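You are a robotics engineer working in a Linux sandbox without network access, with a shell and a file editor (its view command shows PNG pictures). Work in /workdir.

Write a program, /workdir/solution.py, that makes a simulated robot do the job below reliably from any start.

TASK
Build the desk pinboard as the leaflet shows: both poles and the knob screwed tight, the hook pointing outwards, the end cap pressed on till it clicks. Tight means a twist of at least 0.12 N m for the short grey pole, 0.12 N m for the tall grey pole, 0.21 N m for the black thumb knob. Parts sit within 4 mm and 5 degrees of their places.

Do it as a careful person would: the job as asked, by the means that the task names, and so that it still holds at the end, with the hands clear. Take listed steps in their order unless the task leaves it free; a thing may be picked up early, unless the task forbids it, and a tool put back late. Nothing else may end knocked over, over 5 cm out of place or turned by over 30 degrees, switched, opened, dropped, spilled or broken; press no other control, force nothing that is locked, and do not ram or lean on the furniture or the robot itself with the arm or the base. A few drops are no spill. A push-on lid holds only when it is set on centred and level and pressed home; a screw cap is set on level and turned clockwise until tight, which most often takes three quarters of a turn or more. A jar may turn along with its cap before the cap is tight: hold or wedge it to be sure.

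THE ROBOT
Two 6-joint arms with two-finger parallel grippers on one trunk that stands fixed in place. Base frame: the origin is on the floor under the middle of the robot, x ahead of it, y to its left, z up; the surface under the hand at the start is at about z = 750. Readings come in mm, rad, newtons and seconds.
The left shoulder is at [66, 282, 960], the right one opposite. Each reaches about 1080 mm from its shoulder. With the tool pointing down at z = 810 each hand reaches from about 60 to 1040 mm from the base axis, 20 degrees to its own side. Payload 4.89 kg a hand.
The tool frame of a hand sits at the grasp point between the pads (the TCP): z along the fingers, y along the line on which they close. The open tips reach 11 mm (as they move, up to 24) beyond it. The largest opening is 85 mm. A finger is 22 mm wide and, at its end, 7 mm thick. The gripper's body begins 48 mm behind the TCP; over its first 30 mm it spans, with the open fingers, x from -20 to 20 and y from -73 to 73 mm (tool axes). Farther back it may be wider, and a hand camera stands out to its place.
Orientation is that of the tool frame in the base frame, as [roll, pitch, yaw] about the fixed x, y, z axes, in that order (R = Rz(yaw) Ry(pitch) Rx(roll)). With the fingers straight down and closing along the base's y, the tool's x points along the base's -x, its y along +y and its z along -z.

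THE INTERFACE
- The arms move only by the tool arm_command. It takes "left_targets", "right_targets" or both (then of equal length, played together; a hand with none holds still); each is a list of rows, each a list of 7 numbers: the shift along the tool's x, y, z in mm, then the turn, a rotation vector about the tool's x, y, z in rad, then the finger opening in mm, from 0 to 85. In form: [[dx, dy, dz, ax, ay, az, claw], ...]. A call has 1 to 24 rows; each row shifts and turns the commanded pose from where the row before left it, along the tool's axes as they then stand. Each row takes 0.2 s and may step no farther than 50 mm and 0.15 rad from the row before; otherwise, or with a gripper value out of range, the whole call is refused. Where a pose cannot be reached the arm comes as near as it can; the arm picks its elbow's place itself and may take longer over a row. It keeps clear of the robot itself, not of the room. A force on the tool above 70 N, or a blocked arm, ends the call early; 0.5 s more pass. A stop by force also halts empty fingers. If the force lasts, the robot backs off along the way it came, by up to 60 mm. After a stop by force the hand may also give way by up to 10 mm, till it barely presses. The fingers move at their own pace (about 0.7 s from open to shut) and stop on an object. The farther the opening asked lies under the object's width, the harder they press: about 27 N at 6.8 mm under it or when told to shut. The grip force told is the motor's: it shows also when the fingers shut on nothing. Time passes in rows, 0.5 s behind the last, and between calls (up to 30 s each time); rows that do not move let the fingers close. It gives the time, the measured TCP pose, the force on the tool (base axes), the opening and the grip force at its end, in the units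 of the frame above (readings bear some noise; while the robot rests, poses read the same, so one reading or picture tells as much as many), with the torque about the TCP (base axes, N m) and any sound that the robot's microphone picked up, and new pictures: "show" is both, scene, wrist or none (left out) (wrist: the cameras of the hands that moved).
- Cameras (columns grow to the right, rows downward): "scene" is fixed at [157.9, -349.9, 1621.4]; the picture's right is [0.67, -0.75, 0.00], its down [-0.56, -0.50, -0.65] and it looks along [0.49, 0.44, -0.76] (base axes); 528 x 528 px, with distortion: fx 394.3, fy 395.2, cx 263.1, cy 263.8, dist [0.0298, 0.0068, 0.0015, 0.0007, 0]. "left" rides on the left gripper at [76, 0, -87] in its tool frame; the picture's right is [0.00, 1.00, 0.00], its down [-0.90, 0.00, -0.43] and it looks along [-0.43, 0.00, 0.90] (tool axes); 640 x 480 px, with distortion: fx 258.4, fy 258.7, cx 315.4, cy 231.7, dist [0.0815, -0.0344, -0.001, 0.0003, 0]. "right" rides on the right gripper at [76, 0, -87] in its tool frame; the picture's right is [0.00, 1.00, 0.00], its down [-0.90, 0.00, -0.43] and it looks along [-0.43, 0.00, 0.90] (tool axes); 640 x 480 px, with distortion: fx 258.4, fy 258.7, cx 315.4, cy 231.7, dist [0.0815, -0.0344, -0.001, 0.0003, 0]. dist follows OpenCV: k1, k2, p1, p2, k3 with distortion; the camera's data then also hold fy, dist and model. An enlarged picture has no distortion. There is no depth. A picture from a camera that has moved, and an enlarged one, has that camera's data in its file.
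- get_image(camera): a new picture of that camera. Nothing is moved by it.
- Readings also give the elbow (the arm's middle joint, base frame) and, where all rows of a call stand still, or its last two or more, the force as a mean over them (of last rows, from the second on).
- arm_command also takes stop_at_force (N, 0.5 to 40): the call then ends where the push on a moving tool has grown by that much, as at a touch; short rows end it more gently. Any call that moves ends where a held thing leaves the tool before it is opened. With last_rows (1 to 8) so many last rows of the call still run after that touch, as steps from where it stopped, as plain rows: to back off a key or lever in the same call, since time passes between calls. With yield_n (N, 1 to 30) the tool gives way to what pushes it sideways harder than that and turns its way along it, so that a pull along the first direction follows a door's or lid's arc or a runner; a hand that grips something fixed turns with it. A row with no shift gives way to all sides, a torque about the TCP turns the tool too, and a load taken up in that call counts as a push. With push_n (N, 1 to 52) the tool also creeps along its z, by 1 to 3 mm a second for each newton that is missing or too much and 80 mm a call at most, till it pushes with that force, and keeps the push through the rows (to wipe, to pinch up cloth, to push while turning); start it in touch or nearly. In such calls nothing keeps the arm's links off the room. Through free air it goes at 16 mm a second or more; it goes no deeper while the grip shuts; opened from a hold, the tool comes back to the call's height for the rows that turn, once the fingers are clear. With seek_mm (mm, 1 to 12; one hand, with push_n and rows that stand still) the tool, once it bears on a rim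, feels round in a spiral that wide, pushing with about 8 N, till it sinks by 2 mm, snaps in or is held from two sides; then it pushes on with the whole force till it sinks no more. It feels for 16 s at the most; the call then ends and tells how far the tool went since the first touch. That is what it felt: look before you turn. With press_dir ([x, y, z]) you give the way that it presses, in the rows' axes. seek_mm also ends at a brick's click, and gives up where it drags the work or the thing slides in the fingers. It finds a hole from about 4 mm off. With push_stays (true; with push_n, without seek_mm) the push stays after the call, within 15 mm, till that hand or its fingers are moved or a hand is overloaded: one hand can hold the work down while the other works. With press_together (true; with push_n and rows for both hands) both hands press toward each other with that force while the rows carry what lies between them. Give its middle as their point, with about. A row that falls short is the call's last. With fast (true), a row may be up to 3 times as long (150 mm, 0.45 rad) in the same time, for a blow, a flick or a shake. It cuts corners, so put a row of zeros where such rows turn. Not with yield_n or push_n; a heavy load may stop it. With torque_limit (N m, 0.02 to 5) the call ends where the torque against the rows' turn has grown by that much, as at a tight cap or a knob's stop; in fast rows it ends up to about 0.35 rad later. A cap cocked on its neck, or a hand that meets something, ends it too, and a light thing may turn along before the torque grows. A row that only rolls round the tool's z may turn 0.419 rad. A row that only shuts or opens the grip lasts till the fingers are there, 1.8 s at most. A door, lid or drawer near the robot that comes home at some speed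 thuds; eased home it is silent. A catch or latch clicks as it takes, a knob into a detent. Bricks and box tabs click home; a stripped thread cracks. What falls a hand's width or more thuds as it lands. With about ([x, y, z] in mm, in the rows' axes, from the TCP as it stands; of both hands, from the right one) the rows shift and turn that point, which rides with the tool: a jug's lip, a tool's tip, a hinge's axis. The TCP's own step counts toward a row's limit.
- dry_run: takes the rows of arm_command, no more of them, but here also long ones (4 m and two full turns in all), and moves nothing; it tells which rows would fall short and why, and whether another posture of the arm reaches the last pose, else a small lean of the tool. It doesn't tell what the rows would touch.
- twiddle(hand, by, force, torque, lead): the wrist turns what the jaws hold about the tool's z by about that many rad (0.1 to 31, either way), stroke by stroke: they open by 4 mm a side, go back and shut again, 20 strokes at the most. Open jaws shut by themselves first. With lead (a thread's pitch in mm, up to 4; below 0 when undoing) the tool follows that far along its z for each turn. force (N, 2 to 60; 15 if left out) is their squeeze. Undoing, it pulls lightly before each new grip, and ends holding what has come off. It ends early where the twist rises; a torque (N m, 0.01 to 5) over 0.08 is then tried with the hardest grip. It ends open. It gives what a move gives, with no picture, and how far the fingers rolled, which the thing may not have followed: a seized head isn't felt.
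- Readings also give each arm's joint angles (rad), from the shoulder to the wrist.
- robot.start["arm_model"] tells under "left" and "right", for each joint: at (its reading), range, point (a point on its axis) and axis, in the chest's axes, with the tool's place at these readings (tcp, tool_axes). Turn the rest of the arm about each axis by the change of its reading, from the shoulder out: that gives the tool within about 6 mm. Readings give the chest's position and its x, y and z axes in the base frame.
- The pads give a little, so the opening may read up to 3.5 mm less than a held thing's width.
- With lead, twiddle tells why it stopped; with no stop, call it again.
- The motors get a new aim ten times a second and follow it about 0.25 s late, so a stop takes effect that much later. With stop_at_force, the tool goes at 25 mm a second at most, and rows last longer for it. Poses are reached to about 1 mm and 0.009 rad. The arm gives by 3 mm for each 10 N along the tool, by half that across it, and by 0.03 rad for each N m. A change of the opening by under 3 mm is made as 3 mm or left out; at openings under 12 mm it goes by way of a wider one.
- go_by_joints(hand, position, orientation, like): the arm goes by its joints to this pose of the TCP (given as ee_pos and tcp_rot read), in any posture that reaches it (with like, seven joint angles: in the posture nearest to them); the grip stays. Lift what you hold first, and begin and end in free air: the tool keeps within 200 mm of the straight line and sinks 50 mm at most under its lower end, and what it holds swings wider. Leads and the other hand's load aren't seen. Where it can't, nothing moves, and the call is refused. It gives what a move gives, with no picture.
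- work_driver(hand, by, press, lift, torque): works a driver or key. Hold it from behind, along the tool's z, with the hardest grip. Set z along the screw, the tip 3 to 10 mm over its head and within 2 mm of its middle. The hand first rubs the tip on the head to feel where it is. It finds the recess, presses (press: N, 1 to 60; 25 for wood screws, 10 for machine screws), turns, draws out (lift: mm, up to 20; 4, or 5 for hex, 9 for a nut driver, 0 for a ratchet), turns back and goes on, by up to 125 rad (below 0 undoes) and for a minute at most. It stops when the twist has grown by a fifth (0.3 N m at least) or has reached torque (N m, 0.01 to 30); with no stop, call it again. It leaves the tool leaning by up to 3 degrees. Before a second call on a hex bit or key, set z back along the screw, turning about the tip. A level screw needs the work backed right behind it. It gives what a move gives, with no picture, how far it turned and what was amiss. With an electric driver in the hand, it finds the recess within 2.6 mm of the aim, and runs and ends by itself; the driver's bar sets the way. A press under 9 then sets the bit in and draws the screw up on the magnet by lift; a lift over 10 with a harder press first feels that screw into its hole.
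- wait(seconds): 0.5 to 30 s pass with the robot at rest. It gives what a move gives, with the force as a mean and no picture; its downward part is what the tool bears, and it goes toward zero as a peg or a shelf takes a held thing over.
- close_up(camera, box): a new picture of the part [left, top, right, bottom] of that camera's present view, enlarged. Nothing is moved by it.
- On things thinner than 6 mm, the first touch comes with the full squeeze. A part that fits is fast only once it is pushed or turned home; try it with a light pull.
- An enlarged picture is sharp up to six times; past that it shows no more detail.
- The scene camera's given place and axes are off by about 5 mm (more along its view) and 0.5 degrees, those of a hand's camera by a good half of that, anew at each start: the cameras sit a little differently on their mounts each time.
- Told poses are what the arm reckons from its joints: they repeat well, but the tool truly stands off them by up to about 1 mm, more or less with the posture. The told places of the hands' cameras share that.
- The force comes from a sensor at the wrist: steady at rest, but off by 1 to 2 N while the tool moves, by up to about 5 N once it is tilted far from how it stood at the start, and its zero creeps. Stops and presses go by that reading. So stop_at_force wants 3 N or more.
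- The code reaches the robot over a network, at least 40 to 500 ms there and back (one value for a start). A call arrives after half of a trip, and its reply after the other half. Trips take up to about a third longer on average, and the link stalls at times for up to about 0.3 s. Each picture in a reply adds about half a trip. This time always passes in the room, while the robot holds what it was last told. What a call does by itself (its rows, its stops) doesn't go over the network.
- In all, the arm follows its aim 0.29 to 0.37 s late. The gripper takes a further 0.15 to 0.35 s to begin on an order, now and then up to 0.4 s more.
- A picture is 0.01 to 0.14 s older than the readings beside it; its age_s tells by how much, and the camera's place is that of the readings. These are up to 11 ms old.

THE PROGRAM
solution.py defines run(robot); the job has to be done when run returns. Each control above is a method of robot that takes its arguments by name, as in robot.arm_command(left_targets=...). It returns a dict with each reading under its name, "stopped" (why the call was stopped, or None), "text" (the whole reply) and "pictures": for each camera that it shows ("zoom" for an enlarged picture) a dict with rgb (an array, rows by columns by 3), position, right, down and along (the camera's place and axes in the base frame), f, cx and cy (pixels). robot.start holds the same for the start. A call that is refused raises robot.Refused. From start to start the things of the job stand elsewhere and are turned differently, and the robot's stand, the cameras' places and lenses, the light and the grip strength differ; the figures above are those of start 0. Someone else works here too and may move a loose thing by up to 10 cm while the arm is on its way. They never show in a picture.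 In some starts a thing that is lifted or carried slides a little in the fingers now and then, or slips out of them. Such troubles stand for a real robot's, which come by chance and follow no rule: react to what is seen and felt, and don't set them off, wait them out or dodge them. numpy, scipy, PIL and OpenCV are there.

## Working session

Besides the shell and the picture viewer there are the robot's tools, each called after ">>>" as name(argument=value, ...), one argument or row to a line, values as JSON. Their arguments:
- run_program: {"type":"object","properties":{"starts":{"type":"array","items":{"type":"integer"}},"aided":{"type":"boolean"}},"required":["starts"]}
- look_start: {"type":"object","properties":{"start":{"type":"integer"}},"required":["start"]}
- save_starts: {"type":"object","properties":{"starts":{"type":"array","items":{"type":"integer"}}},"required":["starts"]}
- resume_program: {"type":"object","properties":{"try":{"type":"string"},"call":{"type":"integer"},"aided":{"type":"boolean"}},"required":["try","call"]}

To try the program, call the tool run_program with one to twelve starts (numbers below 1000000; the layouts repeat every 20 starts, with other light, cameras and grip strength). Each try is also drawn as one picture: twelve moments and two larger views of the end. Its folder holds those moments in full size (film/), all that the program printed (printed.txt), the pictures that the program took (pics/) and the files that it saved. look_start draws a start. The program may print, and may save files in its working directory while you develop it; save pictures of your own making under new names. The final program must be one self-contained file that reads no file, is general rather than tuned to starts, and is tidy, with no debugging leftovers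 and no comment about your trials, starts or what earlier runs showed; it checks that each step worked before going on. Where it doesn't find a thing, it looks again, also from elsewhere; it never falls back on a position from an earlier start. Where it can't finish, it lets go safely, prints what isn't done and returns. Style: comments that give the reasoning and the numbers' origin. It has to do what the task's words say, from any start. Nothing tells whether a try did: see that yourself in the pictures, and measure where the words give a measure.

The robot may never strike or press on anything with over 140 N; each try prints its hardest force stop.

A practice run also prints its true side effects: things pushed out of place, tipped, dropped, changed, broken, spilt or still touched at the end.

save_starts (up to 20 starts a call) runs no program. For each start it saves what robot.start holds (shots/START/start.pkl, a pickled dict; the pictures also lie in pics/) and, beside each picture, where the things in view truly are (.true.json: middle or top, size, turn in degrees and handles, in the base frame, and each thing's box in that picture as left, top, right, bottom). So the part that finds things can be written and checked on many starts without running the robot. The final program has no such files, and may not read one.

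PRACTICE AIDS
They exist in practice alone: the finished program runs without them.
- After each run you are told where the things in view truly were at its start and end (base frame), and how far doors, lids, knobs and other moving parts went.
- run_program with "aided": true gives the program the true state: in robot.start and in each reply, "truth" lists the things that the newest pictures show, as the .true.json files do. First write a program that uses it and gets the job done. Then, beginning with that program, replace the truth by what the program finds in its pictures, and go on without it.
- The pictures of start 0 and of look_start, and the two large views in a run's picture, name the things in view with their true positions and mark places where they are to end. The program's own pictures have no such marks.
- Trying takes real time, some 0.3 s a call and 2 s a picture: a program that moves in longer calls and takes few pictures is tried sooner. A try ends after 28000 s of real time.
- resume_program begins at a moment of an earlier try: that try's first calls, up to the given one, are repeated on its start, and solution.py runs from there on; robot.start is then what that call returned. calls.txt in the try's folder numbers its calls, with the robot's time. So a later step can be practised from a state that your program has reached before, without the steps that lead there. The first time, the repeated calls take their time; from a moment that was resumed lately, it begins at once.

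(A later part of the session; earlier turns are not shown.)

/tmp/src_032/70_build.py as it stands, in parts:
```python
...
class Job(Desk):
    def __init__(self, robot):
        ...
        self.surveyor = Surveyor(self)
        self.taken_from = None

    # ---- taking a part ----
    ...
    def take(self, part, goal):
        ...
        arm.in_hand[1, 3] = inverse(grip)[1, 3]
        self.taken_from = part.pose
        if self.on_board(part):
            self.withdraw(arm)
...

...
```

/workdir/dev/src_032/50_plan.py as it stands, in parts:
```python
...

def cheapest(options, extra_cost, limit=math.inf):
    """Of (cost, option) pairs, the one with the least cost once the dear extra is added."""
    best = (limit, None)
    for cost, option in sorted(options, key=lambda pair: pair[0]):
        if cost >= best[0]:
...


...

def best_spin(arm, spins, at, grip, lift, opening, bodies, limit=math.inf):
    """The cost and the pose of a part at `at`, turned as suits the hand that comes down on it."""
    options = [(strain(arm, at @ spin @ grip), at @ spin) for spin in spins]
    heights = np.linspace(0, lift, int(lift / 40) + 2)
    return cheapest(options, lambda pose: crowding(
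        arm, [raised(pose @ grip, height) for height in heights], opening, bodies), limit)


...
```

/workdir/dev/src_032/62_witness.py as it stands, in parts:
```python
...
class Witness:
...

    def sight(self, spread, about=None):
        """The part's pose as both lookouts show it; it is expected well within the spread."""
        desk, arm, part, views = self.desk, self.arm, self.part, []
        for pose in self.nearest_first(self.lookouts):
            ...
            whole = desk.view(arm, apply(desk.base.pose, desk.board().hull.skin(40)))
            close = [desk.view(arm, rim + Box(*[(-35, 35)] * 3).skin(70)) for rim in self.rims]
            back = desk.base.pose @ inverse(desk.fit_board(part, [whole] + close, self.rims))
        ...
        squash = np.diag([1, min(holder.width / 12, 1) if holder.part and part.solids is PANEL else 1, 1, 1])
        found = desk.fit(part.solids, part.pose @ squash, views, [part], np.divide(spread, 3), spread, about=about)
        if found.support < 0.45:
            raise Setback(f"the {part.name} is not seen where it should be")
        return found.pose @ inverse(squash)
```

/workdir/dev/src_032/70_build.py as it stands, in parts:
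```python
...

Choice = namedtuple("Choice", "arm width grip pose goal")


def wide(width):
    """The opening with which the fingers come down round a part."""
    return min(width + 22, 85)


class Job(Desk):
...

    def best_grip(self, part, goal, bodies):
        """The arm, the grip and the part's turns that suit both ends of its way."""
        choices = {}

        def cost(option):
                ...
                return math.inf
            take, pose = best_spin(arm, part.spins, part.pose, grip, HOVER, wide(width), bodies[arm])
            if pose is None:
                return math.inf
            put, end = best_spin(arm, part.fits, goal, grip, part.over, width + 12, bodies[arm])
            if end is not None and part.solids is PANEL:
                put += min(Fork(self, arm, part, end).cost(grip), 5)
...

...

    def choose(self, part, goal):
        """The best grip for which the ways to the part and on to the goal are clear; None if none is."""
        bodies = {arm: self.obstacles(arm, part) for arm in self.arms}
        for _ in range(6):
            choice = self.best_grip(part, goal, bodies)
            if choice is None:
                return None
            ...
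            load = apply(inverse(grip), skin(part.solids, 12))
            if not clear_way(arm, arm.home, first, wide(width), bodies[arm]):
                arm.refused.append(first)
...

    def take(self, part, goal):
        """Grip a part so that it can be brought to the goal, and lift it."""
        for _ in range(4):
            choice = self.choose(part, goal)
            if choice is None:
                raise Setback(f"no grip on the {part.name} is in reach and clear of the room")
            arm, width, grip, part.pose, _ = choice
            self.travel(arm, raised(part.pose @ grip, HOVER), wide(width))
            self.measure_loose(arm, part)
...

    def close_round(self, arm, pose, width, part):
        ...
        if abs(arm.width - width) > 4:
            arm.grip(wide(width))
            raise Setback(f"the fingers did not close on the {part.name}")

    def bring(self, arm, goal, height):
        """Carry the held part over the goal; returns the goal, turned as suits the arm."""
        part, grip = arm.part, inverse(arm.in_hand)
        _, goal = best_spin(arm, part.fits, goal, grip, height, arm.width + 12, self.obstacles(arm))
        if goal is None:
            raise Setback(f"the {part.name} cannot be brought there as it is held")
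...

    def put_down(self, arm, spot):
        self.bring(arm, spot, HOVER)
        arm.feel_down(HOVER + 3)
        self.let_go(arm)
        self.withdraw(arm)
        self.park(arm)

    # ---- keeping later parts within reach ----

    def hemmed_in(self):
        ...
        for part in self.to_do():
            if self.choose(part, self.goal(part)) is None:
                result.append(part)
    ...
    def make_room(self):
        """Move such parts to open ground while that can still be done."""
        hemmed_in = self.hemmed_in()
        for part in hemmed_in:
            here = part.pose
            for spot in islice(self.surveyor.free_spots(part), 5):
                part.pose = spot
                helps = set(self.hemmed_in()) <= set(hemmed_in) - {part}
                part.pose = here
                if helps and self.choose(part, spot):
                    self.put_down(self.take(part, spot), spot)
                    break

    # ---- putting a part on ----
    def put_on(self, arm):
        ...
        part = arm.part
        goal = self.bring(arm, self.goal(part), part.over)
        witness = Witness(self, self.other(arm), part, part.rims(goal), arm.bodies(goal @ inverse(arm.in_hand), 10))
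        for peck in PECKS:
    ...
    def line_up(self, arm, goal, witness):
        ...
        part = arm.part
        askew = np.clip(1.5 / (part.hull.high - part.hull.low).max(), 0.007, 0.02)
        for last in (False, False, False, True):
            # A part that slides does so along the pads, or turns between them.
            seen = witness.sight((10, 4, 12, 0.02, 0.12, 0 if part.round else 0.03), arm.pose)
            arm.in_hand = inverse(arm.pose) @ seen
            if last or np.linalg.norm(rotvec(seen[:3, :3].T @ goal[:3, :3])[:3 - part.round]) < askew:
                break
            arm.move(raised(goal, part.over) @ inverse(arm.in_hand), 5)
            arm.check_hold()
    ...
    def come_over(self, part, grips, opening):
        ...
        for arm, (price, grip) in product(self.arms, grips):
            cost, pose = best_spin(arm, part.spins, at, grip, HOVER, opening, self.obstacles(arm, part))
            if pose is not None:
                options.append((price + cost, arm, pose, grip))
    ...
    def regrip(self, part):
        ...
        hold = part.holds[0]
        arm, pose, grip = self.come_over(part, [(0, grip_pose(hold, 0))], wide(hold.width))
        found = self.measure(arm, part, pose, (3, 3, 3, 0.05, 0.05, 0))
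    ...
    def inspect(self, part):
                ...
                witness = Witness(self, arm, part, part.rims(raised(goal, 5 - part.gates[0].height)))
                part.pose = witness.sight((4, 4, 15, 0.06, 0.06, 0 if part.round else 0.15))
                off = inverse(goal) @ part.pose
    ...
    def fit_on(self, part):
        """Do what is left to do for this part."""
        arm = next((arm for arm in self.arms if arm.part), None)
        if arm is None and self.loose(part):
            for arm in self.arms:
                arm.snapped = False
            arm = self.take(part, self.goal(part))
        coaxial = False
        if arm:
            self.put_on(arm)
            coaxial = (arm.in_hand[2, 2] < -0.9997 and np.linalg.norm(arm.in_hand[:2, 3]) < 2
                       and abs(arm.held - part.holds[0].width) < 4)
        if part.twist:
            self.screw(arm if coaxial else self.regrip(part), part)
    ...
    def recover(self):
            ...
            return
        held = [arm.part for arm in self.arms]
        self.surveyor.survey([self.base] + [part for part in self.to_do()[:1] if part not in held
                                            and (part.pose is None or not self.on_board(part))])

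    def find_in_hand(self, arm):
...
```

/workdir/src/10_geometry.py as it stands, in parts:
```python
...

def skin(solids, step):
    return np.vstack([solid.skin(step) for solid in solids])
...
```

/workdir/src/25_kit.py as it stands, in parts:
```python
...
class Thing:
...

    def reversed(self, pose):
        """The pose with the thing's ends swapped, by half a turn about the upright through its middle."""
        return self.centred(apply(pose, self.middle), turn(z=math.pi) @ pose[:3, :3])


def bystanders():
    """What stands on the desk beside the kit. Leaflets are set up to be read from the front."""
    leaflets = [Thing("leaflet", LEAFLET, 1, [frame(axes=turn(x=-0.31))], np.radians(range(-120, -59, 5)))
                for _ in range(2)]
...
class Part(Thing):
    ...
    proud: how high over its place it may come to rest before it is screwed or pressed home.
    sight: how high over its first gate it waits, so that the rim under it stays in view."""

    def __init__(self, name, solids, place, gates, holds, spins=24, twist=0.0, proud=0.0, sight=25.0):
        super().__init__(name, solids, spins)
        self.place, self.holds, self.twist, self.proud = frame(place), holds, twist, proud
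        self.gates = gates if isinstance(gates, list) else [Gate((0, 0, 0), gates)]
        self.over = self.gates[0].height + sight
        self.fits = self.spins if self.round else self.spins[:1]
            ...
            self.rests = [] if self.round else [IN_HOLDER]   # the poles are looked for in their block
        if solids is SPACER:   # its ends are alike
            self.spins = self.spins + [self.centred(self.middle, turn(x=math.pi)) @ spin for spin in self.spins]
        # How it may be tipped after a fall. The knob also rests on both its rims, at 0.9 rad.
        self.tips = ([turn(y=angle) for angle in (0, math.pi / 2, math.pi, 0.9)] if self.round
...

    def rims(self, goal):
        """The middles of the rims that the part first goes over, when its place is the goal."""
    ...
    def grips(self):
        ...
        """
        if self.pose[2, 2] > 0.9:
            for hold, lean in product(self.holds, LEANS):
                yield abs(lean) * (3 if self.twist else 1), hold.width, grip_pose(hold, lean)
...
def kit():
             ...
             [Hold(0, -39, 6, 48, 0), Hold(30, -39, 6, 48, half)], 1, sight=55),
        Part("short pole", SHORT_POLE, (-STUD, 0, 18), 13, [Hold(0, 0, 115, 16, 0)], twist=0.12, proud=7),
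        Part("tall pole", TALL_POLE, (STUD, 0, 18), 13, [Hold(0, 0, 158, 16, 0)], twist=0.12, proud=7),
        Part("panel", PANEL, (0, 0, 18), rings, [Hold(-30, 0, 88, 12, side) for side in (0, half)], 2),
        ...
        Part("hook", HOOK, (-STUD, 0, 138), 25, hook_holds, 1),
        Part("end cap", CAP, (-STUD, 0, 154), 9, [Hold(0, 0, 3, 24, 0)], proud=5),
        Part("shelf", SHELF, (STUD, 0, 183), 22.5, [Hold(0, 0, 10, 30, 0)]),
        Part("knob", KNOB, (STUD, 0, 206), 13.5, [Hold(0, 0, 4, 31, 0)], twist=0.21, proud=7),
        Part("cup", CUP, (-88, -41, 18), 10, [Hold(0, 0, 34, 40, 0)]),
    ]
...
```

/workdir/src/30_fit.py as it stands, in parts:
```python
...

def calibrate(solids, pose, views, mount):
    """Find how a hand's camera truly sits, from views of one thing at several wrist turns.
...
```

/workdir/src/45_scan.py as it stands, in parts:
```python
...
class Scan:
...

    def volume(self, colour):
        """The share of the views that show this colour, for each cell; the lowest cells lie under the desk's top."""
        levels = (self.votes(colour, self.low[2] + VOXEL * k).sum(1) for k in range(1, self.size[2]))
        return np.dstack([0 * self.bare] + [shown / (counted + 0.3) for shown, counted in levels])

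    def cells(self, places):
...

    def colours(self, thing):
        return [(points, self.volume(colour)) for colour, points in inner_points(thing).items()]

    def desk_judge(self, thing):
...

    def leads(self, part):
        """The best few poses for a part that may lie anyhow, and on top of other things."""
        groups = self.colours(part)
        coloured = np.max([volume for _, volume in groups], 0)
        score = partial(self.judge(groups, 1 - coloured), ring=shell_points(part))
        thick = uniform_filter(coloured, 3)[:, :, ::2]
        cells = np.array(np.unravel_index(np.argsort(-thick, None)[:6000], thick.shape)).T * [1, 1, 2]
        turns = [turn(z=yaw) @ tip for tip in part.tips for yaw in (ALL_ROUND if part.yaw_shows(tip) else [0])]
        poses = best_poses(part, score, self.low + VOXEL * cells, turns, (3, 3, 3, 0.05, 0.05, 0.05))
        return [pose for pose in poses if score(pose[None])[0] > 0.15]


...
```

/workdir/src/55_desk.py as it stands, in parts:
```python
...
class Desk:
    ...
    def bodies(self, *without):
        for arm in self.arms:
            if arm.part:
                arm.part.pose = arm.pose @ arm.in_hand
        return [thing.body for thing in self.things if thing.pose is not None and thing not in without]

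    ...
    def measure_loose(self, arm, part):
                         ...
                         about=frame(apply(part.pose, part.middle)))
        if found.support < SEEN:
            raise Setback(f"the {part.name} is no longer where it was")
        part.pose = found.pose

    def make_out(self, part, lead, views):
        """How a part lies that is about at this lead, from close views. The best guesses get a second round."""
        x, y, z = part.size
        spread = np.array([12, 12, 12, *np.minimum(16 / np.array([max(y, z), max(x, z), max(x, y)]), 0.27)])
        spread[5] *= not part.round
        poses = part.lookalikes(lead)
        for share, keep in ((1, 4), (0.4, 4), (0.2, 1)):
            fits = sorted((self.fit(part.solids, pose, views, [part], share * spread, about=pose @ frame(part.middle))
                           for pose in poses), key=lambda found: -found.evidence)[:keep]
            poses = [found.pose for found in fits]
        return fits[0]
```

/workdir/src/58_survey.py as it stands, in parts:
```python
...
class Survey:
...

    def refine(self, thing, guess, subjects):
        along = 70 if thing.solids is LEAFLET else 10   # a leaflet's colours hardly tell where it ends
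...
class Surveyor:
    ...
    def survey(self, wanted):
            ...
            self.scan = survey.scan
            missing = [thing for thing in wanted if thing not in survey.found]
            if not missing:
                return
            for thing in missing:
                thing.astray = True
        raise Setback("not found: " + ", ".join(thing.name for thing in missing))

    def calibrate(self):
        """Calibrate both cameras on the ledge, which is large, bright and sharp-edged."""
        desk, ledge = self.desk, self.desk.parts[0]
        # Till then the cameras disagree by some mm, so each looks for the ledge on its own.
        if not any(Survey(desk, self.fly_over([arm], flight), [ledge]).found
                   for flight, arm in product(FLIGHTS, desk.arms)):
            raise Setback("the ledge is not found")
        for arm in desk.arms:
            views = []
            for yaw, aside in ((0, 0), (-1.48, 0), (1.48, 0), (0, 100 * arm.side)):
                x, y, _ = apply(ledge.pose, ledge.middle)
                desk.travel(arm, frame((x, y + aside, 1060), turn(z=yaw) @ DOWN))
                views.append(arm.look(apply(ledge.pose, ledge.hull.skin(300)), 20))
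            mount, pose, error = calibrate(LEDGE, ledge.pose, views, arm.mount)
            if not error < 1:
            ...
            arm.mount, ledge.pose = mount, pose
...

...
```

```bash
cd /workdir
cat > /tmp/e1.py <<'EOF'
from ed import sub
# ---- kit
sub('src/25_kit.py',
'''        if solids is SPACER:   # its ends are alike
''','''        if solids in (SPACER, PANEL):   # their ends are alike
''',
'''    sight: how high over its first gate it waits, so that the rim under it stays in view."""

    def __init__(self, name, solids, place, gates, holds, spins=24, twist=0.0, proud=0.0, sight=25.0):
        super().__init__(name, solids, spins)
        self.place, self.holds, self.twist, self.proud = frame(place), holds, twist, proud
''','''    sight: how high over its first gate it waits, so that the rim under it stays in view.
    mouth: the height and the radius of a hole that tells its two ends apart."""

    def __init__(self, name, solids, place, gates, holds, spins=24, twist=0.0, proud=0.0, sight=25.0, mouth=None):
        super().__init__(name, solids, spins)
        self.place, self.holds, self.twist, self.proud, self.mouth = frame(place), holds, twist, proud, mouth
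''',
'''            self.spins = self.spins + [self.centred(self.middle, turn(x=math.pi)) @ spin for spin in self.spins]
''','''            self.spins = self.spins + [self.upended(spin) for spin in self.spins]
''',
'''    def reversed(self, pose):
        """The pose with the thing's ends swapped, by half a turn about the upright through its middle."""
        return self.centred(apply(pose, self.middle), turn(z=math.pi) @ pose[:3, :3])
''','''    def reversed(self, pose):
        """The pose after half a turn about the upright through its middle."""
        return self.centred(apply(pose, self.middle), turn(z=math.pi) @ pose[:3, :3])

    def upended(self, pose):
        """The pose with its top and its foot swapped."""
        return pose @ self.centred(self.middle, turn(x=math.pi))
''',
'''    def rims(self, goal):''','''    def fallen(self):
        return self.pose[2, 2] < 0.9

    def fitting(self, pose):
        """This pose, and all that would do as well."""
        return [pose @ spin for spin in self.fits]

    def wide(self, width):
        """The opening with which the fingers come down round it; where it fell, room may be scarce."""
        return min(width + (14 if self.astray else 22), 85)

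    def attitudes(self):
        """How a fallen part may be put down, the better way first: upright, or with its top toward the robot."""
        spins = ALL_ROUND[::2] if self.round else (-math.pi / 2, math.pi / 2)
        lying = [turn(z=yaw) @ turn(y=-math.pi / 2) @ turn(z=spin) for yaw in (0, -0.7, 0.7) for spin in spins]
        return [lying] if self.solids in POLES else [[turn(z=yaw) for yaw in ALL_ROUND[::2]], lying]

    def rims(self, goal):''',
'''        if self.pose[2, 2] > 0.9:
''','''        if not self.fallen():
''',
'''        Part("short pole", SHORT_POLE, (-STUD, 0, 18), 13, [Hold(0, 0, 115, 16, 0)], twist=0.12, proud=7),
''','''        Part("short pole", SHORT_POLE, (-STUD, 0, 18), 13, [Hold(0, 0, 115, 16, 0)], twist=0.12, proud=7,
             mouth=(0, 3.3)),
''',
'''[Hold(0, 0, 3, 24, 0)], proud=5),''','''[Hold(0, 0, 3, 24, 0)], proud=5, mouth=(0, 8.2)),''',
'''[Hold(0, 0, 34, 40, 0)]),''','''[Hold(0, 0, 34, 40, 0)], mouth=(62, 17)),''')

# ---- fit
sub('src/30_fit.py','''def calibrate(solids, pose, views, mount):''','''def mouth_seen(part, pose, views):
    """Over 0 if the views show a hole where this pose has the part's mouth, under 0 if they show none.

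    A hole is darker than its rim by 0.4 to 0.8 (as a logarithm), a closed end by about 0.1.
    """
    height, radius = part.mouth
    circle = np.c_[np.cos(ALL_ROUND), np.sin(ALL_ROUND), 0 * ALL_ROUND]
    votes = []
    for view in views:
        hole, rim = (apply(pose, circle * r + height * UP) for r in (radius - 1.8, radius + 1.5))
        facing = unit(view.eye - rim.mean(0)) @ pose[:3, 2] * (1 if height else -1)
        shown = view.shows(rim)
        if facing > 0.2 and shown.mean() > 0.6:
            level = np.log(view.rgb.mean(2, dtype=np.float32) + 8)
            inside, outside = sample(level, view.project(np.array([hole, rim])[:, shown]))
            votes.append(facing * (np.median(outside - inside) - 0.3))
    return sum(votes)


def calibrate(solids, pose, views, mount):''')

# ---- scan
sub('src/45_scan.py',
'''    def volume(self, colour):
        """The share of the views that show this colour, for each cell; the lowest cells lie under the desk's top."""
        levels = (self.votes(colour, self.low[2] + VOXEL * k).sum(1) for k in range(1, self.size[2]))
        return np.dstack([0 * self.bare] + [shown / (counted + 0.3) for shown, counted in levels])
''','''    def volume(self, colour, doubt):
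        """The share of the views that show this colour, for each cell; the lowest cells lie under the
        desk's top. The doubt counts as so many views against it."""
        levels = (self.votes(colour, self.low[2] + VOXEL * k).sum(1) for k in range(1, self.size[2]))
        return np.dstack([0 * self.bare] + [shown / (counted + doubt) for shown, counted in levels])
''',
'''    def colours(self, thing):
        return [(points, self.volume(colour)) for colour, points in inner_points(thing).items()]
''','''    def colours(self, thing, doubt=0.3):
        return [(points, self.volume(colour, doubt)) for colour, points in inner_points(thing).items()]
''',
'''        groups = self.colours(part)
        coloured = np.max([volume for _, volume in groups], 0)
        score = partial(self.judge(groups, 1 - coloured), ring=shell_points(part))
        thick = uniform_filter(coloured, 3)[:, :, ::2]
        cells = np.array(np.unravel_index(np.argsort(-thick, None)[:6000], thick.shape)).T * [1, 1, 2]
''','''        groups = self.colours(part, 1.5)   # in mid air, one or two views agree by chance
        coloured = np.max([volume for _, volume in groups], 0)
        score = partial(self.judge(groups, 1 - coloured), ring=shell_points(part))
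        thick = uniform_filter(coloured, 3)[6:-6, 6:-6, ::2]   # not in the dark gap behind the desk
        cells = np.array(np.unravel_index(np.argsort(-thick, None)[:6000], thick.shape)).T * [1, 1, 2] + [6, 6, 0]
''')

# ---- plan
sub('src/50_plan.py',
'''def best_spin(arm, spins, at, grip, lift, opening, bodies, limit=math.inf):
    """The cost and the pose of a part at `at`, turned as suits the hand that comes down on it."""
    options = [(strain(arm, at @ spin @ grip), at @ spin) for spin in spins]
    heights = np.linspace(0, lift, int(lift / 40) + 2)
    return cheapest(options, lambda pose: crowding(
        arm, [raised(pose @ grip, height) for height in heights], opening, bodies), limit)
''','''def handiest(arm, poses, grip, lift, opening, bodies):
    """Of these poses of a part, the one that best suits a hand that comes down on it, and its cost."""
    heights = np.linspace(0, lift, int(lift / 40) + 2)
    return cheapest([(strain(arm, pose @ grip), pose) for pose in poses], lambda pose: crowding(
        arm, [raised(pose @ grip, height) for height in heights], opening, bodies))
''',
'''def cheapest(options, extra_cost, limit=math.inf):
    """Of (cost, option) pairs, the one with the least cost once the dear extra is added."""
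    best = (limit, None)
''','''def cheapest(options, extra_cost):
    """Of (cost, option) pairs, the one with the least cost once the dear extra is added."""
    best = (math.inf, None)
''')

# ---- desk
sub('src/55_desk.py',
'''        if found.support < SEEN:
            raise Setback(f"the {part.name} is no longer where it was")
''','''        if found.support < SEEN:
            part.astray = True
            raise Setback(f"the {part.name} is no longer where it was")
''',
'''    def make_out(self, part, lead, views):
        """How a part lies that is about at this lead, from close views. The best guesses get a second round."""
        x, y, z = part.size
        spread = np.array([12, 12, 12, *np.minimum(16 / np.array([max(y, z), max(x, z), max(x, y)]), 0.27)])
        spread[5] *= not part.round
        poses = part.lookalikes(lead)
        for share, keep in ((1, 4), (0.4, 4), (0.2, 1)):
            fits = sorted((self.fit(part.solids, pose, views, [part], share * spread, about=pose @ frame(part.middle))
                           for pose in poses), key=lambda found: -found.evidence)[:keep]
            poses = [found.pose for found in fits]
        return fits[0]
''','''    def sunk(self, part, pose):
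        """Whether other things fill a good share of the room that the part would take at this pose."""
        points = apply(pose, np.vstack(list(inner_points(part).values())))
        inside = [solid.distance(apply(inverse(at), points)) < 0
                  for at, solids in self.bodies(part) + self.walls for solid in solids]
        return np.any(inside, 0).mean() > 0.15

    def make_out(self, part, views):
        """How a part lies that is within about 12 mm of its pose, from close views."""
        x, y, z = part.size
        spread = np.array([12, 12, 12, *np.minimum(16 / np.array([max(y, z), max(x, z), max(x, y)]), 0.27)])
        spread[5] *= not part.round

        def fitted(pose, share):
            return self.fit(part.solids, pose, views, [part], share * spread, about=pose @ frame(part.middle))

        poses = part.lookalikes(part.pose)
        for share in (1, 0.4, 0.2):   # the best guesses get further rounds
            fits = sorted((fitted(pose, share) for pose in poses), key=lambda found: -found.evidence)
            poses = [found.pose for found in fits[:4]]
        if part.mouth is None:
            return fits[0]
        views = [view.behind(self.bodies(part) + self.walls) for view in views]
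        return max([fits[0], fitted(part.upended(poses[0]), 0.25)], key=lambda found: mouth_seen(part, found.pose, views))
''')

# ---- survey
sub('src/58_survey.py',
'''    def refine(self, thing, guess, subjects):''','''    def leads(self, part):
        """Where to look closely for a part that is not plainly to be seen, the likeliest place first."""
        desk = self.desk
        on_board = part.pose is not None and desk.on_board(part)
        leads = [part.pose] * on_board + [self.search(part, [part])] + self.scan.leads(part) + [desk.goal(part)]
        for lead in filter(lambda pose: pose is not None, leads):
            # The colours don't show the gap under a part that lies on something.
            clear = (raised(lead, rise) for rise in range(0, 25, 3) if not desk.sunk(part, raised(lead, rise)))
            yield from islice(clear, 1)

    def refine(self, thing, guess, subjects):''',
'''            missing = [thing for thing in wanted if thing not in survey.found]
            if not missing:
                return
            for thing in missing:
                thing.astray = True
        raise Setback("not found: " + ", ".join(thing.name for thing in missing))
''','''            missing = [thing for thing in wanted if thing not in survey.found]
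            if self.desk.base not in missing:
                wanted = missing = [part for part in missing if not self.examine(part, survey.leads(part))]
            if not missing:
                return
        raise Setback("not found: " + ", ".join(thing.name for thing in missing))

    def examine(self, part, leads):
        """Look closely at one lead after the other, till the part is made out; returns whether it is."""
        desk, best = self.desk, Fit(None, SEEN, 0)
        part.astray = True
        for part.pose in leads:
            found = self.look_closely(part)
            if found and found.support > SEEN and found.evidence > best.evidence and not desk.sunk(part, found.pose):
                best = found
            if best.support > SEEN + 0.15:
                break
        part.pose = best.pose
        if part.pose is None:
            return False
        if part.solids in (SPACER, PANEL):
            part.pose = max([part.pose, part.upended(part.pose)], key=lambda pose: pose[2, 2])
        for rest in part.rests:
            if part.pose[2, 2] > 0.99 and abs(part.pose[2, 3] - TABLE - rest[2, 3]) < 3:
                part.pose, part.astray = frame((*part.pose[:2, 3], TABLE), turn(z=heading(part.pose))) @ rest, False
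        return True

    def look_closely(self, part):
        """What a free hand's camera makes of a part at about its pose; None if neither gets there."""
        desk, middle = self.desk, apply(part.pose, part.middle)
        for arm in sorted(desk.arms, key=lambda arm: -arm.side * middle[1]):
            if not arm.part:
                with suppress(Setback):
                    desk.park(desk.other(arm))
                    return desk.make_out(part, Witness(desk, arm, part, middle[None]).portraits())
        return None
''',
'''    def free_spots(self, part):
        """Places with bare desk far round them, the best first: roomy, and near the part."""
        room = VOXEL * cv2.distanceTransform(np.uint8(self.scan.bare > 0.5), cv2.DIST_L2, 5)
        cells = np.argwhere(room > np.linalg.norm(part.hull.high - part.hull.low) / 2 + 15)
        places = self.scan.low[:2] + VOXEL * cells
        worth = np.minimum(room[tuple(cells.T)], 80) - 0.1 * np.linalg.norm(places - part.pose[:2, 3], axis=1)
        places = places[np.argsort(-worth)]
        while len(places):
            yield frame((*places[0], part.pose[2, 3]), part.pose[:3, :3])
            places = places[np.linalg.norm(places - places[0], axis=1) > 60]
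''','''    def free_spots(self, part, turns):
        """For five places, roomy ones near the part first: its poses there, of those with these
        turns, that leave 15 mm of bare desk round it."""
        scan = self.scan
        places = np.c_[scan.low[:2] + VOXEL * np.indices(scan.bare.shape).reshape(2, -1).T, np.full(scan.bare.size, TABLE)]
        bare = (scan.bare > 0.5) & ~hidden(places, 1e6 * UP, self.desk.bodies(part)).reshape(scan.bare.shape)
        room = VOXEL * cv2.distanceTransform(np.uint8(bare), cv2.DIST_L2, 5)
        worth = np.minimum(room.ravel(), 80) - 0.1 * np.linalg.norm(places - part.pose[:3, 3], axis=1)
        places, points = places[np.argsort(-worth)], skin(part.solids, 12)
        for _ in range(5):
            poses = [part.centred(places[0], axes) for axes in turns]
            yield [raised(pose, TABLE - part.lowest(pose)) for pose in poses
                   if room[scan.cells(apply(pose, points))[:2]].min() > 15]
            places = places[np.linalg.norm(places - places[0], axis=1) > 60]
''')

# ---- witness
sub('src/62_witness.py',
'''    def sight(self, spread, about=None):
        """The part's pose as both lookouts show it; it is expected well within the spread."""
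''','''    def portraits(self):
        """Views of a loose part from both lookouts; of a pole, also of each end."""
        desk, part, views = self.desk, self.part, []
        spots = [(part.middle, part.size.max() / 2 + 15)]
        spots += [(z * UP, 30) for z in (0, part.size[2]) if part.solids in POLES]
        for pose in self.lookouts:
            desk.go(self.arm, pose)
            views += [desk.view(self.arm, cube(apply(part.pose, point), reach)) for point, reach in spots]
        return views

    def sight(self, rounds, spread, about=None):
        """The part's pose as both lookouts show it, well within the spread of one of the guesses.

        rounds: lists of guesses; a further one is tried only if none so far fits well.
        """
''',
'''rim + Box(*[(-35, 35)] * 3).skin(70))''','''cube(rim, 35))''',
'''        found = desk.fit(part.solids, part.pose @ squash, views, [part], np.divide(spread, 3), spread, about=about)
        if found.support < 0.45:
''','''        fits = []
        for guesses in rounds:
            fits += [desk.fit(part.solids, guess @ squash, views, [part], np.divide(spread, 3), spread, about=about)
                     for guess in guesses]
            found = max(fits, key=lambda found: found.evidence)
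            if found.support > SEEN + 0.1:
                break
        if found.support < 0.45:
''')
sub('src/10_geometry.py','''def skin(solids, step):''','''def cube(middle, reach):
    """The corners of a cube."""
    return middle + reach * np.array(list(product((-1, 1), repeat=3)))


def skin(solids, step):''')

# ---- build
sub('src/70_build.py',
'''Choice = namedtuple("Choice", "arm width grip pose goal")


def wide(width):
    """The opening with which the fingers come down round a part."""
    return min(width + 22, 85)
''','''Choice = namedtuple("Choice", "arm width grip pose goal")
''',
'''    def best_grip(self, part, goal, bodies):
        """The arm, the grip and the part's turns that suit both ends of its way."""
        choices = {}
''','''    def best_grip(self, part, goals, bodies):
        """The arm, the grip, the part's turn and the goal that suit both ends of its way."""
        choices, starts = {}, [part.pose @ spin for spin in part.spins]
''',
'''            take, pose = best_spin(arm, part.spins, part.pose, grip, HOVER, wide(width), bodies[arm])
''','''            take, pose = handiest(arm, starts, grip, HOVER, part.wide(width), bodies[arm])
''',
'''            put, end = best_spin(arm, part.fits, goal, grip, part.over, width + 12, bodies[arm])
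''','''            put, end = handiest(arm, goals, grip, part.over, width + 12, bodies[arm])
''',
'''    def choose(self, part, goal):
        """The best grip for which the ways to the part and on to the goal are clear; None if none is."""
        bodies = {arm: self.obstacles(arm, part) for arm in self.arms}
        for _ in range(6):
            choice = self.best_grip(part, goal, bodies)
''','''    def choose(self, part, goals=None):
        """The best grip for which the ways to the part and on to one of the goals (its place on
        the board, if left out) are clear; None if none is."""
        goals = part.fitting(self.goal(part)) if goals is None else goals
        bodies = {arm: self.obstacles(arm, part) for arm in self.arms}
        for _ in range(6):
            choice = self.best_grip(part, goals, bodies)
''',
'''first, wide(width), bodies[arm]):''','''first, part.wide(width), bodies[arm]):''',
'''    def take(self, part, goal):
        """Grip a part so that it can be brought to the goal, and lift it."""
        for _ in range(4):
            choice = self.choose(part, goal)
''','''    def take(self, part, goals=None):
        """Grip a part so that it can be brought to one of the goals, and lift it."""
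        for _ in range(4):
            choice = self.choose(part, goals)
''',
'''raised(part.pose @ grip, HOVER), wide(width))''','''raised(part.pose @ grip, HOVER), part.wide(width))''',
'''            arm.grip(wide(width))
''','''            arm.grip(part.wide(width))
''',
'''    def bring(self, arm, goal, height):
        """Carry the held part over the goal; returns the goal, turned as suits the arm."""
        part, grip = arm.part, inverse(arm.in_hand)
        _, goal = best_spin(arm, part.fits, goal, grip, height, arm.width + 12, self.obstacles(arm))
''','''    def bring(self, arm, goals, height):
        """Carry the held part over the goal that suits the arm best, and return that goal."""
        part, grip = arm.part, inverse(arm.in_hand)
        _, goal = handiest(arm, goals, grip, height, arm.width + 12, self.obstacles(arm))
''',
'''    def put_down(self, arm, spot):
        self.bring(arm, spot, HOVER)
        arm.feel_down(HOVER + 3)
        self.let_go(arm)
        self.withdraw(arm)
        self.park(arm)

    # ---- keeping later parts within reach ----
''','''    def put_down(self, arm, spots):
        self.bring(arm, spots, HOVER)
        arm.feel_down(HOVER + LEEWAY + 3)
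        self.let_go(arm)
        self.withdraw(arm)
        self.park(arm)

    def put_back(self):
        for arm in self.arms:
            if arm.part:
                self.put_down(arm, [raised(self.taken_from, LEEWAY)])

    # ---- getting parts to where they can be gripped well ----

    def relocate(self, part, spots):
        """Move a part to one of these poses on the desk, and look how it has come to rest.
        Returns False, with nothing moved, if no grip allows that."""
        spots = [raised(spot, LEEWAY) for spot in spots]
        if not spots or self.choose(part, spots) is None:
            return False
        self.put_down(self.take(part, spots), spots)
        if not self.surveyor.examine(part, [raised(part.pose, TABLE - part.lowest(part.pose))]):
            raise Setback(f"the {part.name} is not where it was put down")
        return True

    def stand_up(self, part):
        """Set a fallen part upright on open ground, in up to three moves. A pole would not stand
        safely; it only has to lie so that it can go straight to the board."""
        for _ in range(3):
            if not part.fallen() or part.solids in POLES and self.choose(part):
                return
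            if not any(self.relocate(part, spots)
                       for turns in part.attitudes() for spots in self.surveyor.free_spots(part, turns)):
                break
        if part.fallen():
            raise Setback(f"the {part.name} cannot be stood up")
''',
'''            if self.choose(part, self.goal(part)) is None:''','''            if self.choose(part) is None:''',
'''        hemmed_in = self.hemmed_in()
        for part in hemmed_in:
            here = part.pose
            for spot in islice(self.surveyor.free_spots(part), 5):
                part.pose = spot
                helps = set(self.hemmed_in()) <= set(hemmed_in) - {part}
                part.pose = here
                if helps and self.choose(part, spot):
                    self.put_down(self.take(part, spot), spot)
                    break
''','''        self.put_back()
        for part in self.to_do():
            self.stand_up(part)
        hemmed_in = self.hemmed_in()
        for part in hemmed_in:
            here = part.pose
            for spots in filter(None, self.surveyor.free_spots(part, [pose[:3, :3] for pose in part.fitting(here)])):
                part.pose = spots[0]
                helps = set(self.hemmed_in()) <= set(hemmed_in) - {part}
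                part.pose = here
                if helps and self.relocate(part, spots):
                    break
''',
'''        goal = self.bring(arm, self.goal(part), part.over)
''','''        goal = self.bring(arm, part.fitting(self.goal(part)), part.over)
''',
'''        askew = np.clip(1.5 / (part.hull.high - part.hull.low).max(), 0.007, 0.02)
        for last in (False, False, False, True):
            # A part that slides does so along the pads, or turns between them.
            seen = witness.sight((10, 4, 12, 0.02, 0.12, 0 if part.round else 0.03), arm.pose)
            arm.in_hand = inverse(arm.pose) @ seen
            if last or np.linalg.norm(rotvec(seen[:3, :3].T @ goal[:3, :3])[:3 - part.round]) < askew:
                break
''','''        askew = np.clip(1.5 / part.size.max(), 0.007, 0.02)
        for last in (False, False, False, True):
            # A part that slides does so down the pads, or turns between them.
            rounds = [[raised(arm.pose @ frame(axes=turn(y=swing)) @ arm.in_hand, -drop) for drop in (0, 14, 28)]
                      for swing in (0, -0.22, 0.22)]
            seen = witness.sight(rounds, (10, 4, 12, 0.02, 0.12, 0 if part.round else 0.03), arm.pose)
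            arm.in_hand = inverse(arm.pose) @ seen
            square = np.linalg.norm(rotvec(seen[:3, :3].T @ goal[:3, :3])[:3 - part.round]) < askew
            if last or square and arm.height(goal) > part.over - 5:
                break
''',
'''            cost, pose = best_spin(arm, part.spins, at, grip, HOVER, opening, self.obstacles(arm, part))
''','''            cost, pose = handiest(arm, [at @ spin for spin in part.spins], grip, HOVER, opening,
                                  self.obstacles(arm, part))
''',
'''wide(hold.width))''','''part.wide(hold.width))''',
'''witness.sight((4, 4, 15, 0.06, 0.06, 0 if part.round else 0.15))''','''witness.sight([[goal]], (4, 4, 15, 0.06, 0.06, 0 if part.round else 0.15))''',
'''        arm = next((arm for arm in self.arms if arm.part), None)
        if arm is None and self.loose(part):
            for arm in self.arms:
                arm.snapped = False
            arm = self.take(part, self.goal(part))
        coaxial = False
        if arm:
            self.put_on(arm)
            coaxial = (arm.in_hand[2, 2] < -0.9997 and np.linalg.norm(arm.in_hand[:2, 3]) < 2
                       and abs(arm.held - part.holds[0].width) < 4)
''','''        if part.astray and part.solids not in POLES + (PANEL,):   # its grip is not one for the board
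            self.put_back()
        arm = next((arm for arm in self.arms if arm.part), None)
        if arm is None and self.loose(part):
            for arm in self.arms:
                arm.snapped = False
            self.stand_up(part)
            arm = self.take(part)
        coaxial = False
        if arm:
            self.put_on(arm)
            off = arm.in_hand @ grip_pose(part.holds[0], 0)
            coaxial = off[2, 2] > 0.9997 and np.linalg.norm(arm.in_hand[:2, 3]) < 2 and abs(off[2, 3]) < 8
''',
'''        held = [arm.part for arm in self.arms]
        self.surveyor.survey([self.base] + [part for part in self.to_do()[:1] if part not in held
                                            and (part.pose is None or not self.on_board(part))])
''','''        at_rest = [part for part in self.to_do() if part not in [arm.part for arm in self.arms]]
        for part in at_rest:   # one that was let go on the board may hang anyhow, or have dropped off
            part.astray |= part.pose is not None and self.on_board(part)
        self.surveyor.survey([self.base] + [part for part in at_rest if part.astray or part is self.to_do()[0]])
''',
'''                if arm.part:
                    self.put_down(arm, self.taken_from)
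''','''                self.put_back()
''',
'''Choice = namedtuple''','''LEEWAY = 10.0   # when a part is put down, a leaning pad may reach the desk this much before it

Choice = namedtuple''')
EOF
PYTHONPATH=dev python /tmp/e1.py && ./build.sh && grep -n "best_spin\| wide(" src/*.py
```

```text
src/25_kit.py:93:    def wide(self, width):
```

```bash
cd /workdir; cat > /tmp/e2.py <<'EOF'
from ed import sub
sub('src/58_survey.py',
'''            if self.desk.base not in missing:
                wanted = missing = [part for part in missing if not self.examine(part, survey.leads(part))]
''','''            if self.desk.base not in missing:
                doubtful = [part for part in missing if part.astray or flight is FLIGHTS[-1]]
                traced = [part for part in doubtful if self.examine(part, survey.leads(part))]
                wanted = missing = [part for part in missing if part not in traced]
''')
sub('src/70_build.py',
'''        self.taken_from = None
''','''        self.taken_from, self.for_board = None, True   # of the part in hand
''',
'''        self.taken_from = part.pose
''','''        self.taken_from, self.for_board = part.pose, goals is None
''',
'''        self.put_back()
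        for part in self.to_do():
''','''        for part in self.to_do():
''',
'''        if part.astray and part.solids not in POLES + (PANEL,):   # its grip is not one for the board
            self.put_back()
''','',
'''        at_rest = [''','''        if not self.for_board:
            self.put_back()
        at_rest = [''')
EOF
PYTHONPATH=dev python /tmp/e2.py && ./build.sh
cd dev; cat > sc7.py <<'EOF'
# feasibility of recovery for scattered parts: each on its own, with the others at their original places / built
from sc import *
def tilt(P): return math.degrees(math.acos(np.clip(P[2,2],-1,1)))
def d(c): return f"{c.arm.hand[0]} w{c.width:.0f} take{180-tilt(c.pose@c.grip):.0f} put{180-tilt(c.goal@c.grip):.0f} ->{c.goal[:3,3].round()} t{tilt(c.goal):.0f}"
for n in map(int,sys.argv[1:]):
    job,F,C,T=scat(n); made=pickle.load(open(f'/tmp/made{n}.pkl','rb')); job.surveyor.scan=Scan(F[0],job.top,job.hues)
    for a in job.arms: a.aim=a.pose=a.home
    old=[p.pose for p in job.parts]
    for k,p in enumerate(job.parts):
        if p.name not in made or p.solids in (PANEL,LEDGE): continue
        for q,o in zip(job.parts,old): q.pose=o
        job.built=job.parts[:k]
        for q in job.built: q.pose=job.goal(q)
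        p.pose=made[p.name]; t0=time.time(); out=[]
        if p.solids is SPACER: p.pose=max([p.pose,p.upended(p.pose)],key=lambda P:P[2,2])
        if job.sunk(p,p.pose):
            job.built=[]
            for q,o in zip(job.parts,old): q.pose=o if q is not p else p.pose
            out.append('(bare)')
        head=f'{n} {p.name} t{tilt(p.pose):.0f} rel{(inverse(job.base.pose)@p.pose@frame(p.middle))[:3,3].round()}'
        def relocate(part,spots):
            spots=[raised(s,LEEWAY) for s in spots]
            c=job.choose(part,spots) if spots else None
            if c is None: out.append('-' if spots else '0'); return False
            out.append(d(c)); part.pose=raised(c.goal,-LEEWAY); return True
        job.relocate=relocate
        try:
            job.stand_up(p); c=job.choose(p); out.append('FINAL '+(d(c) if c else 'NONE'))
        except Setback as e: out.append('FAIL')
        print(head,' | '.join(out),f'{time.time()-t0:.0f}s',flush=True)
EOF
ls /tmp/made*; (timeout 550 python sc7.py 41 43 > /tmp/o1 2>&1 & timeout 550 python sc7.py 45 58 59 > /tmp/o2 2>&1; wait); cat /tmp/o1 /tmp/o2
```

```text
/tmp/made41.pkl
/tmp/made43.pkl
/tmp/made45.pkl
/tmp/made58.pkl
/tmp/made59.pkl
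41 tall pole t0 rel[424. -22. 107.] (bare) | FINAL r w16 take0 put0 ->[569.  28. 768.] t0 0s
41 spacer t0 rel[39. 71. 22.] FINAL r w24 take0 put0 ->[569.  28. 888.] t0 3s
41 hook t1 rel[-367. -101.   11.] FINAL l w73 take1 put0 ->[576. 298. 888.] t0 1s
41 end cap t96 rel[191. -60.  13.] - | - | - | - | - | r w20 take5 put5 ->[443. -88. 772.] t90 | r w24 take50 put40 ->[440. -90. 760.] t0 | FINAL l w24 take0 put0 ->[576. 298. 904.] t0 47s
41 shelf t0 rel[-277. -171.   11.] FINAL l w30 take10 put10 ->[569.  28. 933.] t0 1s
41 cup t90 rel[-36.  -9.  33.] (bare) | l w40 take50 put40 ->[684. 326. 760.] t0 | FINAL l w40 take0 put0 ->[534. 252. 768.] t0 5s
43 short pole t90 rel[ 72. -47.  22.] (bare) | FINAL l w16 take40 put50 ->[688. 111. 768.] t0 12s
43 tall pole t0 rel[256. -10. 107.] FINAL r w16 take0 put0 ->[ 735. -155.  768.] t0 0s
43 spacer t0 rel[ 226. -207.   23.] FINAL r w24 take0 put0 ->[ 735. -155.  888.] t0 3s
43 hook t89 rel[-530.  -68.   12.] - | - | - | - | - | l w73 take40 put40 ->[675. 489. 773.] t90 | - | - | - | - | - | l w73 take30 put30 ->[699. 501. 773.] t90 | - | - | - | - | - | l w15 take30 put30 ->[707. 525. 773.] t90 | FAIL 13s
43 end cap t180 rel[ 273. -225.   10.] - | - | - | - | - | r w24 take50 put40 ->[ 602. -390.  772.] t90 | r w24 take40 put50 ->[ 592. -390.  760.] t0 | FINAL r w24 take0 put0 ->[688. 111. 904.] t0 90s
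43 shelf t0 rel[-340.  -42.   12.] FINAL l w30 take10 put10 ->[ 735. -155.  933.] t0 2s
43 knob t1 rel[337.   3.  11.] FINAL r w31 take1 put0 ->[ 735. -155.  956.] t0 2s
43 cup t88 rel[-200.   66.   21.] - | l w40 take42 put48 ->[856. 222. 760.] t0 | FINAL l w40 take10 put10 ->[655.  57. 768.] t0 13s
45 tall pole t90 rel[175.  45.   8.] FINAL r w16 take40 put50 ->[671. -60. 768.] t0 10s
45 spacer t90 rel[227.  72.  12.] - | - | - | - | - | r w45 take5 put0 ->[ 625. -177.  772.] t90 | r w24 take40 put50 ->[ 608. -166.  760.] t0 | FINAL r w24 take0 put0 ->[671. -60. 888.] t0 47s
45 hook t0 rel[-264.   35.   12.] FINAL l w73 take0 put0 ->[668. 210. 888.] t0 1s
45 end cap t98 rel[380. -72.  12.] r w24 take50 put48 ->[ 564. -226.  760.] t0 | FINAL r w24 take0 put0 ->[668. 210. 904.] t0 10s
45 shelf t0 rel[-224. -115.   13.] FINAL l w30 take0 put0 ->[671. -60. 933.] t0 1s
45 cup t90 rel[-67. -27.  35.] (bare) | l w40 take50 put40 ->[640. 410. 760.] t0 | FINAL l w40 take0 put0 ->[628. 162. 768.] t0 5s
58 short pole t96 rel[-34. -16.  25.] (bare) | FINAL l w16 take42 put56 ->[770. 246. 768.] t0 8s
58 tall pole t0 rel[373.  31. 107.] (bare) | FINAL r w16 take0 put0 ->[746. -23. 768.] t0 0s
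58 spacer t0 rel[300. -44.  23.] FINAL r w24 take0 put0 ->[746. -23. 888.] t0 3s
58 hook t0 rel[-390.  -36.   11.] FINAL l w73 take0 put0 ->[770. 246. 888.] t0 1s
58 end cap t2 rel[244. -91.  10.] FINAL l w24 take2 put0 ->[770. 246. 904.] t0 6s
58 shelf t0 rel[-353. -188.   12.] FINAL l w30 take0 put0 ->[746. -23. 933.] t0 1s
58 knob t0 rel[252.  17.  10.] FINAL r w31 take0 put0 ->[746. -23. 956.] t0 2s
58 cup t90 rel[-134.  -97.   20.] l w40 take42 put50 ->[696. 362. 760.] t0 | FINAL l w40 take10 put10 ->[725. 203. 768.] t0 10s
59 short pole t0 rel[-64.   4.  87.] FINAL l w16 take0 put0 ->[620. 280. 768.] t0 0s
59 tall pole t0 rel[212. -70. 102.] FINAL r w16 take0 put0 ->[628.  11. 768.] t0 0s
59 spacer t90 rel[85. 77. 12.] - | - | - | - | - | - | - | - | - | - | FAIL 62s
59 hook t180 rel[-331.  160.    3.] - | - | - | - | - | - | - | - | - | - | FAIL 3s
59 end cap t81 rel[ 265. -104.   14.] r w24 take30 put51 ->[ 504. -206.  760.] t0 | FINAL l w24 take0 put0 ->[620. 280. 904.] t0 12s
59 shelf t0 rel[-232.  -98.   12.] FINAL l w30 take0 put0 ->[628.  11. 933.] t0 1s
59 knob t51 rel[333.   3.  16.] - | - | - | - | - | - | - | - | - | - | FAIL 28s
59 cup t89 rel[-199.  -18.   20.] - | - | - | - | - | - | - | - | - | - | FAIL 252s
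```

```bash
cd /workdir/dev; python sc.py 43:hook 59:spacer 59:hook 59:knob 59:cup 41:knob; cat > sc8.py <<'EOF'
from sc import *
for a in sys.argv[1:]:
    n,name=a.split(':'); n=int(n); job,F,C,T=scat(n); made=pickle.load(open(f'/tmp/made{n}.pkl','rb'))
    print(a,T[name]['centre'],T[name]['tilt'],ps(made[name]),'z axis',made[name][:3,2],'top',job.top.high,'base',ps(job.base.pose))
    print('    ',[(t.name,t.pose[:2,3].round()) for t in job.things if t.pose is not None and np.linalg.norm(t.pose[:2,3]-made[name][:2,3])<200])
EOF
python sc8.py 43:hook 59:spacer 59:hook 59:knob 59:cup
```

```text
43:hook [551.0, 489.0, 761.0] 90 [561.37 464.97 764.02] r[-87.21  26.6  -37.05] z axis [0.65 0.76 0.02] top [924. 586. 750.] base [711.39 -22.19 750.  ] r[  0.     0.   -79.83]
     [('shelf', array([571., 361.]))]
59:spacer [705.0, 63.0, 762.0] 90 [712.18  83.36 762.65] r[ 86.31  57.11 -85.71] z axis [-0.39 -0.92 -0.01] top [880. 674. 750.] base [623.82 145.49 750.  ] r[  0.     0.   -88.36]
     [('base', array([624., 145.])), ('leaflet', array([742.,  39.]))]
59:hook [775.0, 481.0, 761.0] 0 [777.   503.62 763.74] r[-134.63 -118.76    0.18] z axis [-0.01  0.   -1.  ] top [880. 674. 750.] base [623.82 145.49 750.  ] r[  0.     0.   -88.36]
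     [('panel rest', array([646., 486.]))]
59:knob [635.0, -186.0, 764.0] 52 [ 641.25 -180.82  759.2 ] r[  57.35   23.55 -113.74] z axis [-0.5  -0.6   0.63] top [880. 674. 750.] base [623.82 145.49 750.  ] r[  0.     0.   -88.36]
     [('pole block', array([ 674., -149.]))]
59:cup [601.0, 343.0, 770.0] 90 [617.48 370.09 769.84] r[ 91.88  50.09 -93.54] z axis [-0.54 -0.84  0.02] top [880. 674. 750.] base [623.82 145.49 750.  ] r[  0.     0.   -88.36]
     [('panel rest', array([646., 486.]))]
```

View /workdir/pics/a.png

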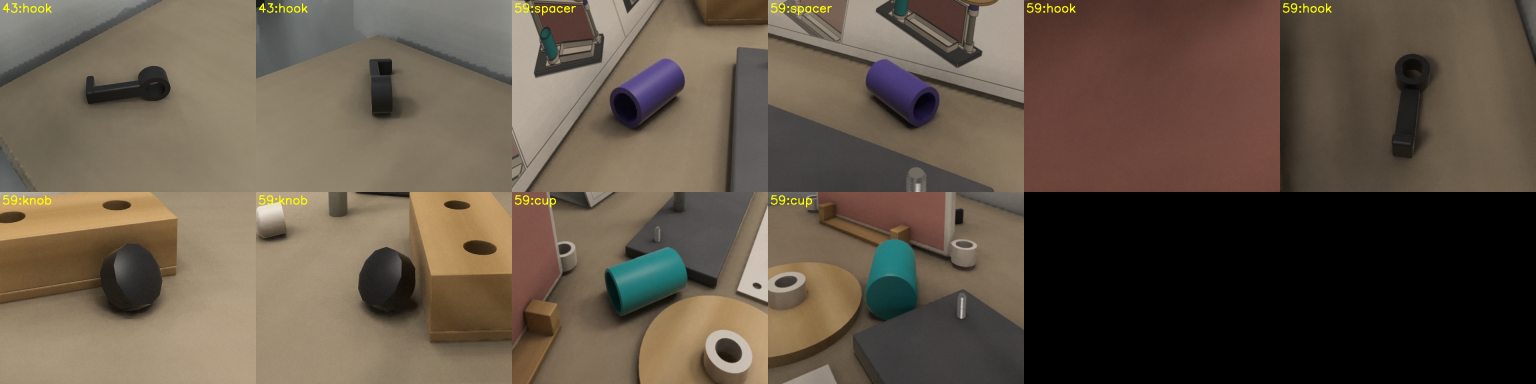

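```bash
cd /workdir/dev; cat > sc9.py <<'EOF'
from sc import *
from collections import Counter
def tilt(P): return math.degrees(math.acos(np.clip(P[2,2],-1,1)))
for a in sys.argv[1:]:
    n,name=a.split(':'); n=int(n); job,F,C,T=scat(n); made=pickle.load(open(f'/tmp/made{n}.pkl','rb')); job.surveyor.scan=Scan(F[0],job.top,job.hues)
    for q in job.arms: q.aim=q.pose=q.home
    k=[p.name for p in job.parts].index(name); p=job.parts[k]; job.built=job.parts[:k]
    for q in job.built: q.pose=job.goal(q)
    p.pose=made[name]; spots=[raised(s,LEEWAY) for s in next(job.surveyor.free_spots(p,p.attitudes()[0]))]
    print(a,len(spots),spots[0][:3,3]); cnt=Counter()
    names=[t.name for t in job.things if t.pose is not None and t is not p]+['desk','back','left']
    for price,width,grip in p.grips():
        pts=apply(grip,hand_balls(round(width)+4)[0]); own=min(s.distance(pts).min() for s in p.solids)
        if own<.5: cnt[(width,'own')]+=1; continue
        for arm in job.arms:
            B=job.obstacles(arm,p); c,pose=handiest(arm,[p.pose@s for s in p.spins],grip,HOVER,p.wide(width),B)
            if pose is None:
                P=p.pose@grip
                if not arm.reaches(P): cnt[(width,'reach')]+=1; continue
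                worst=min((clearance(arm,raised(P,h),p.wide(width),[b],12.)[:-1].min(),nm) for b,nm in zip(B,names) for h in (0,28,55)); cnt[(width,worst[1])]+=1
                if worst[0]>-3: print('   near',arm.hand,width,f'{180-tilt(P):.0f}',worst)
                continue
            c,end=handiest(arm,spots,grip,p.over,width+12,B)
            low=apply(grip,hand_balls(round(width)+12)[0])[:,2].min()
            cnt[(width,'ok' if end is not None else f'put slant{int(180-tilt(grip))//10*10} low{low:.0f}' if 180-tilt(grip)<57 else 'slant')]+=1
    print('  ',dict(cnt))
EOF
python sc9.py 43:hook 59:knob 59:cup 59:spacer
```

```text
43:hook 18 [675.1 478.  760. ]
   near left 73.2 50 (np.float64(-2.847519152016851), 'desk')
   near right 73.2 50 (np.float64(-2.847519152016851), 'desk')
   near left 15 50 (np.float64(-0.9783628633833725), 'desk')
   {(73.2, 'left'): 28, (73.2, 'reach'): 40, (73.2, 'slant'): 16, (73.2, 'desk'): 4, (15, 'left'): 28, (15, 'reach'): 44, (15, 'slant'): 15, (15, 'desk'): 1}
59:knob 18 [ 552. -214.  760.]
   {(31, 'pole block'): 80, (31, 'tall pole'): 4, (31, 'shelf'): 4}
59:cup 18 [776. 338. 760.]
   near left 40 40 (np.float64(-0.8763505549223045), 'hook')
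   near left 40 40 (np.float64(-1.912738956195902), 'hook')
   {(40, 'hook'): 54, (40, 'reach'): 77, (40, 'short pole'): 40, (40, 'panel'): 38, (40, 'shelf'): 29, (40, 'panel rest'): 6, (40, 'slant'): 16, (40, 'own'): 2}
59:spacer 18 [776. 326. 760.]
   {(24, 'leaflet'): 36, (24, 'panel'): 28, (24, 'reach'): 12, (24, 'tall pole'): 11, (24, 'pole block'): 1, (np.float64(45.2), 'reach'): 30, (np.float64(45.2), 'leaflet'): 20, (np.float64(45.2), 'panel'): 32, (np.float64(45.2), 'ledge'): 6}
```

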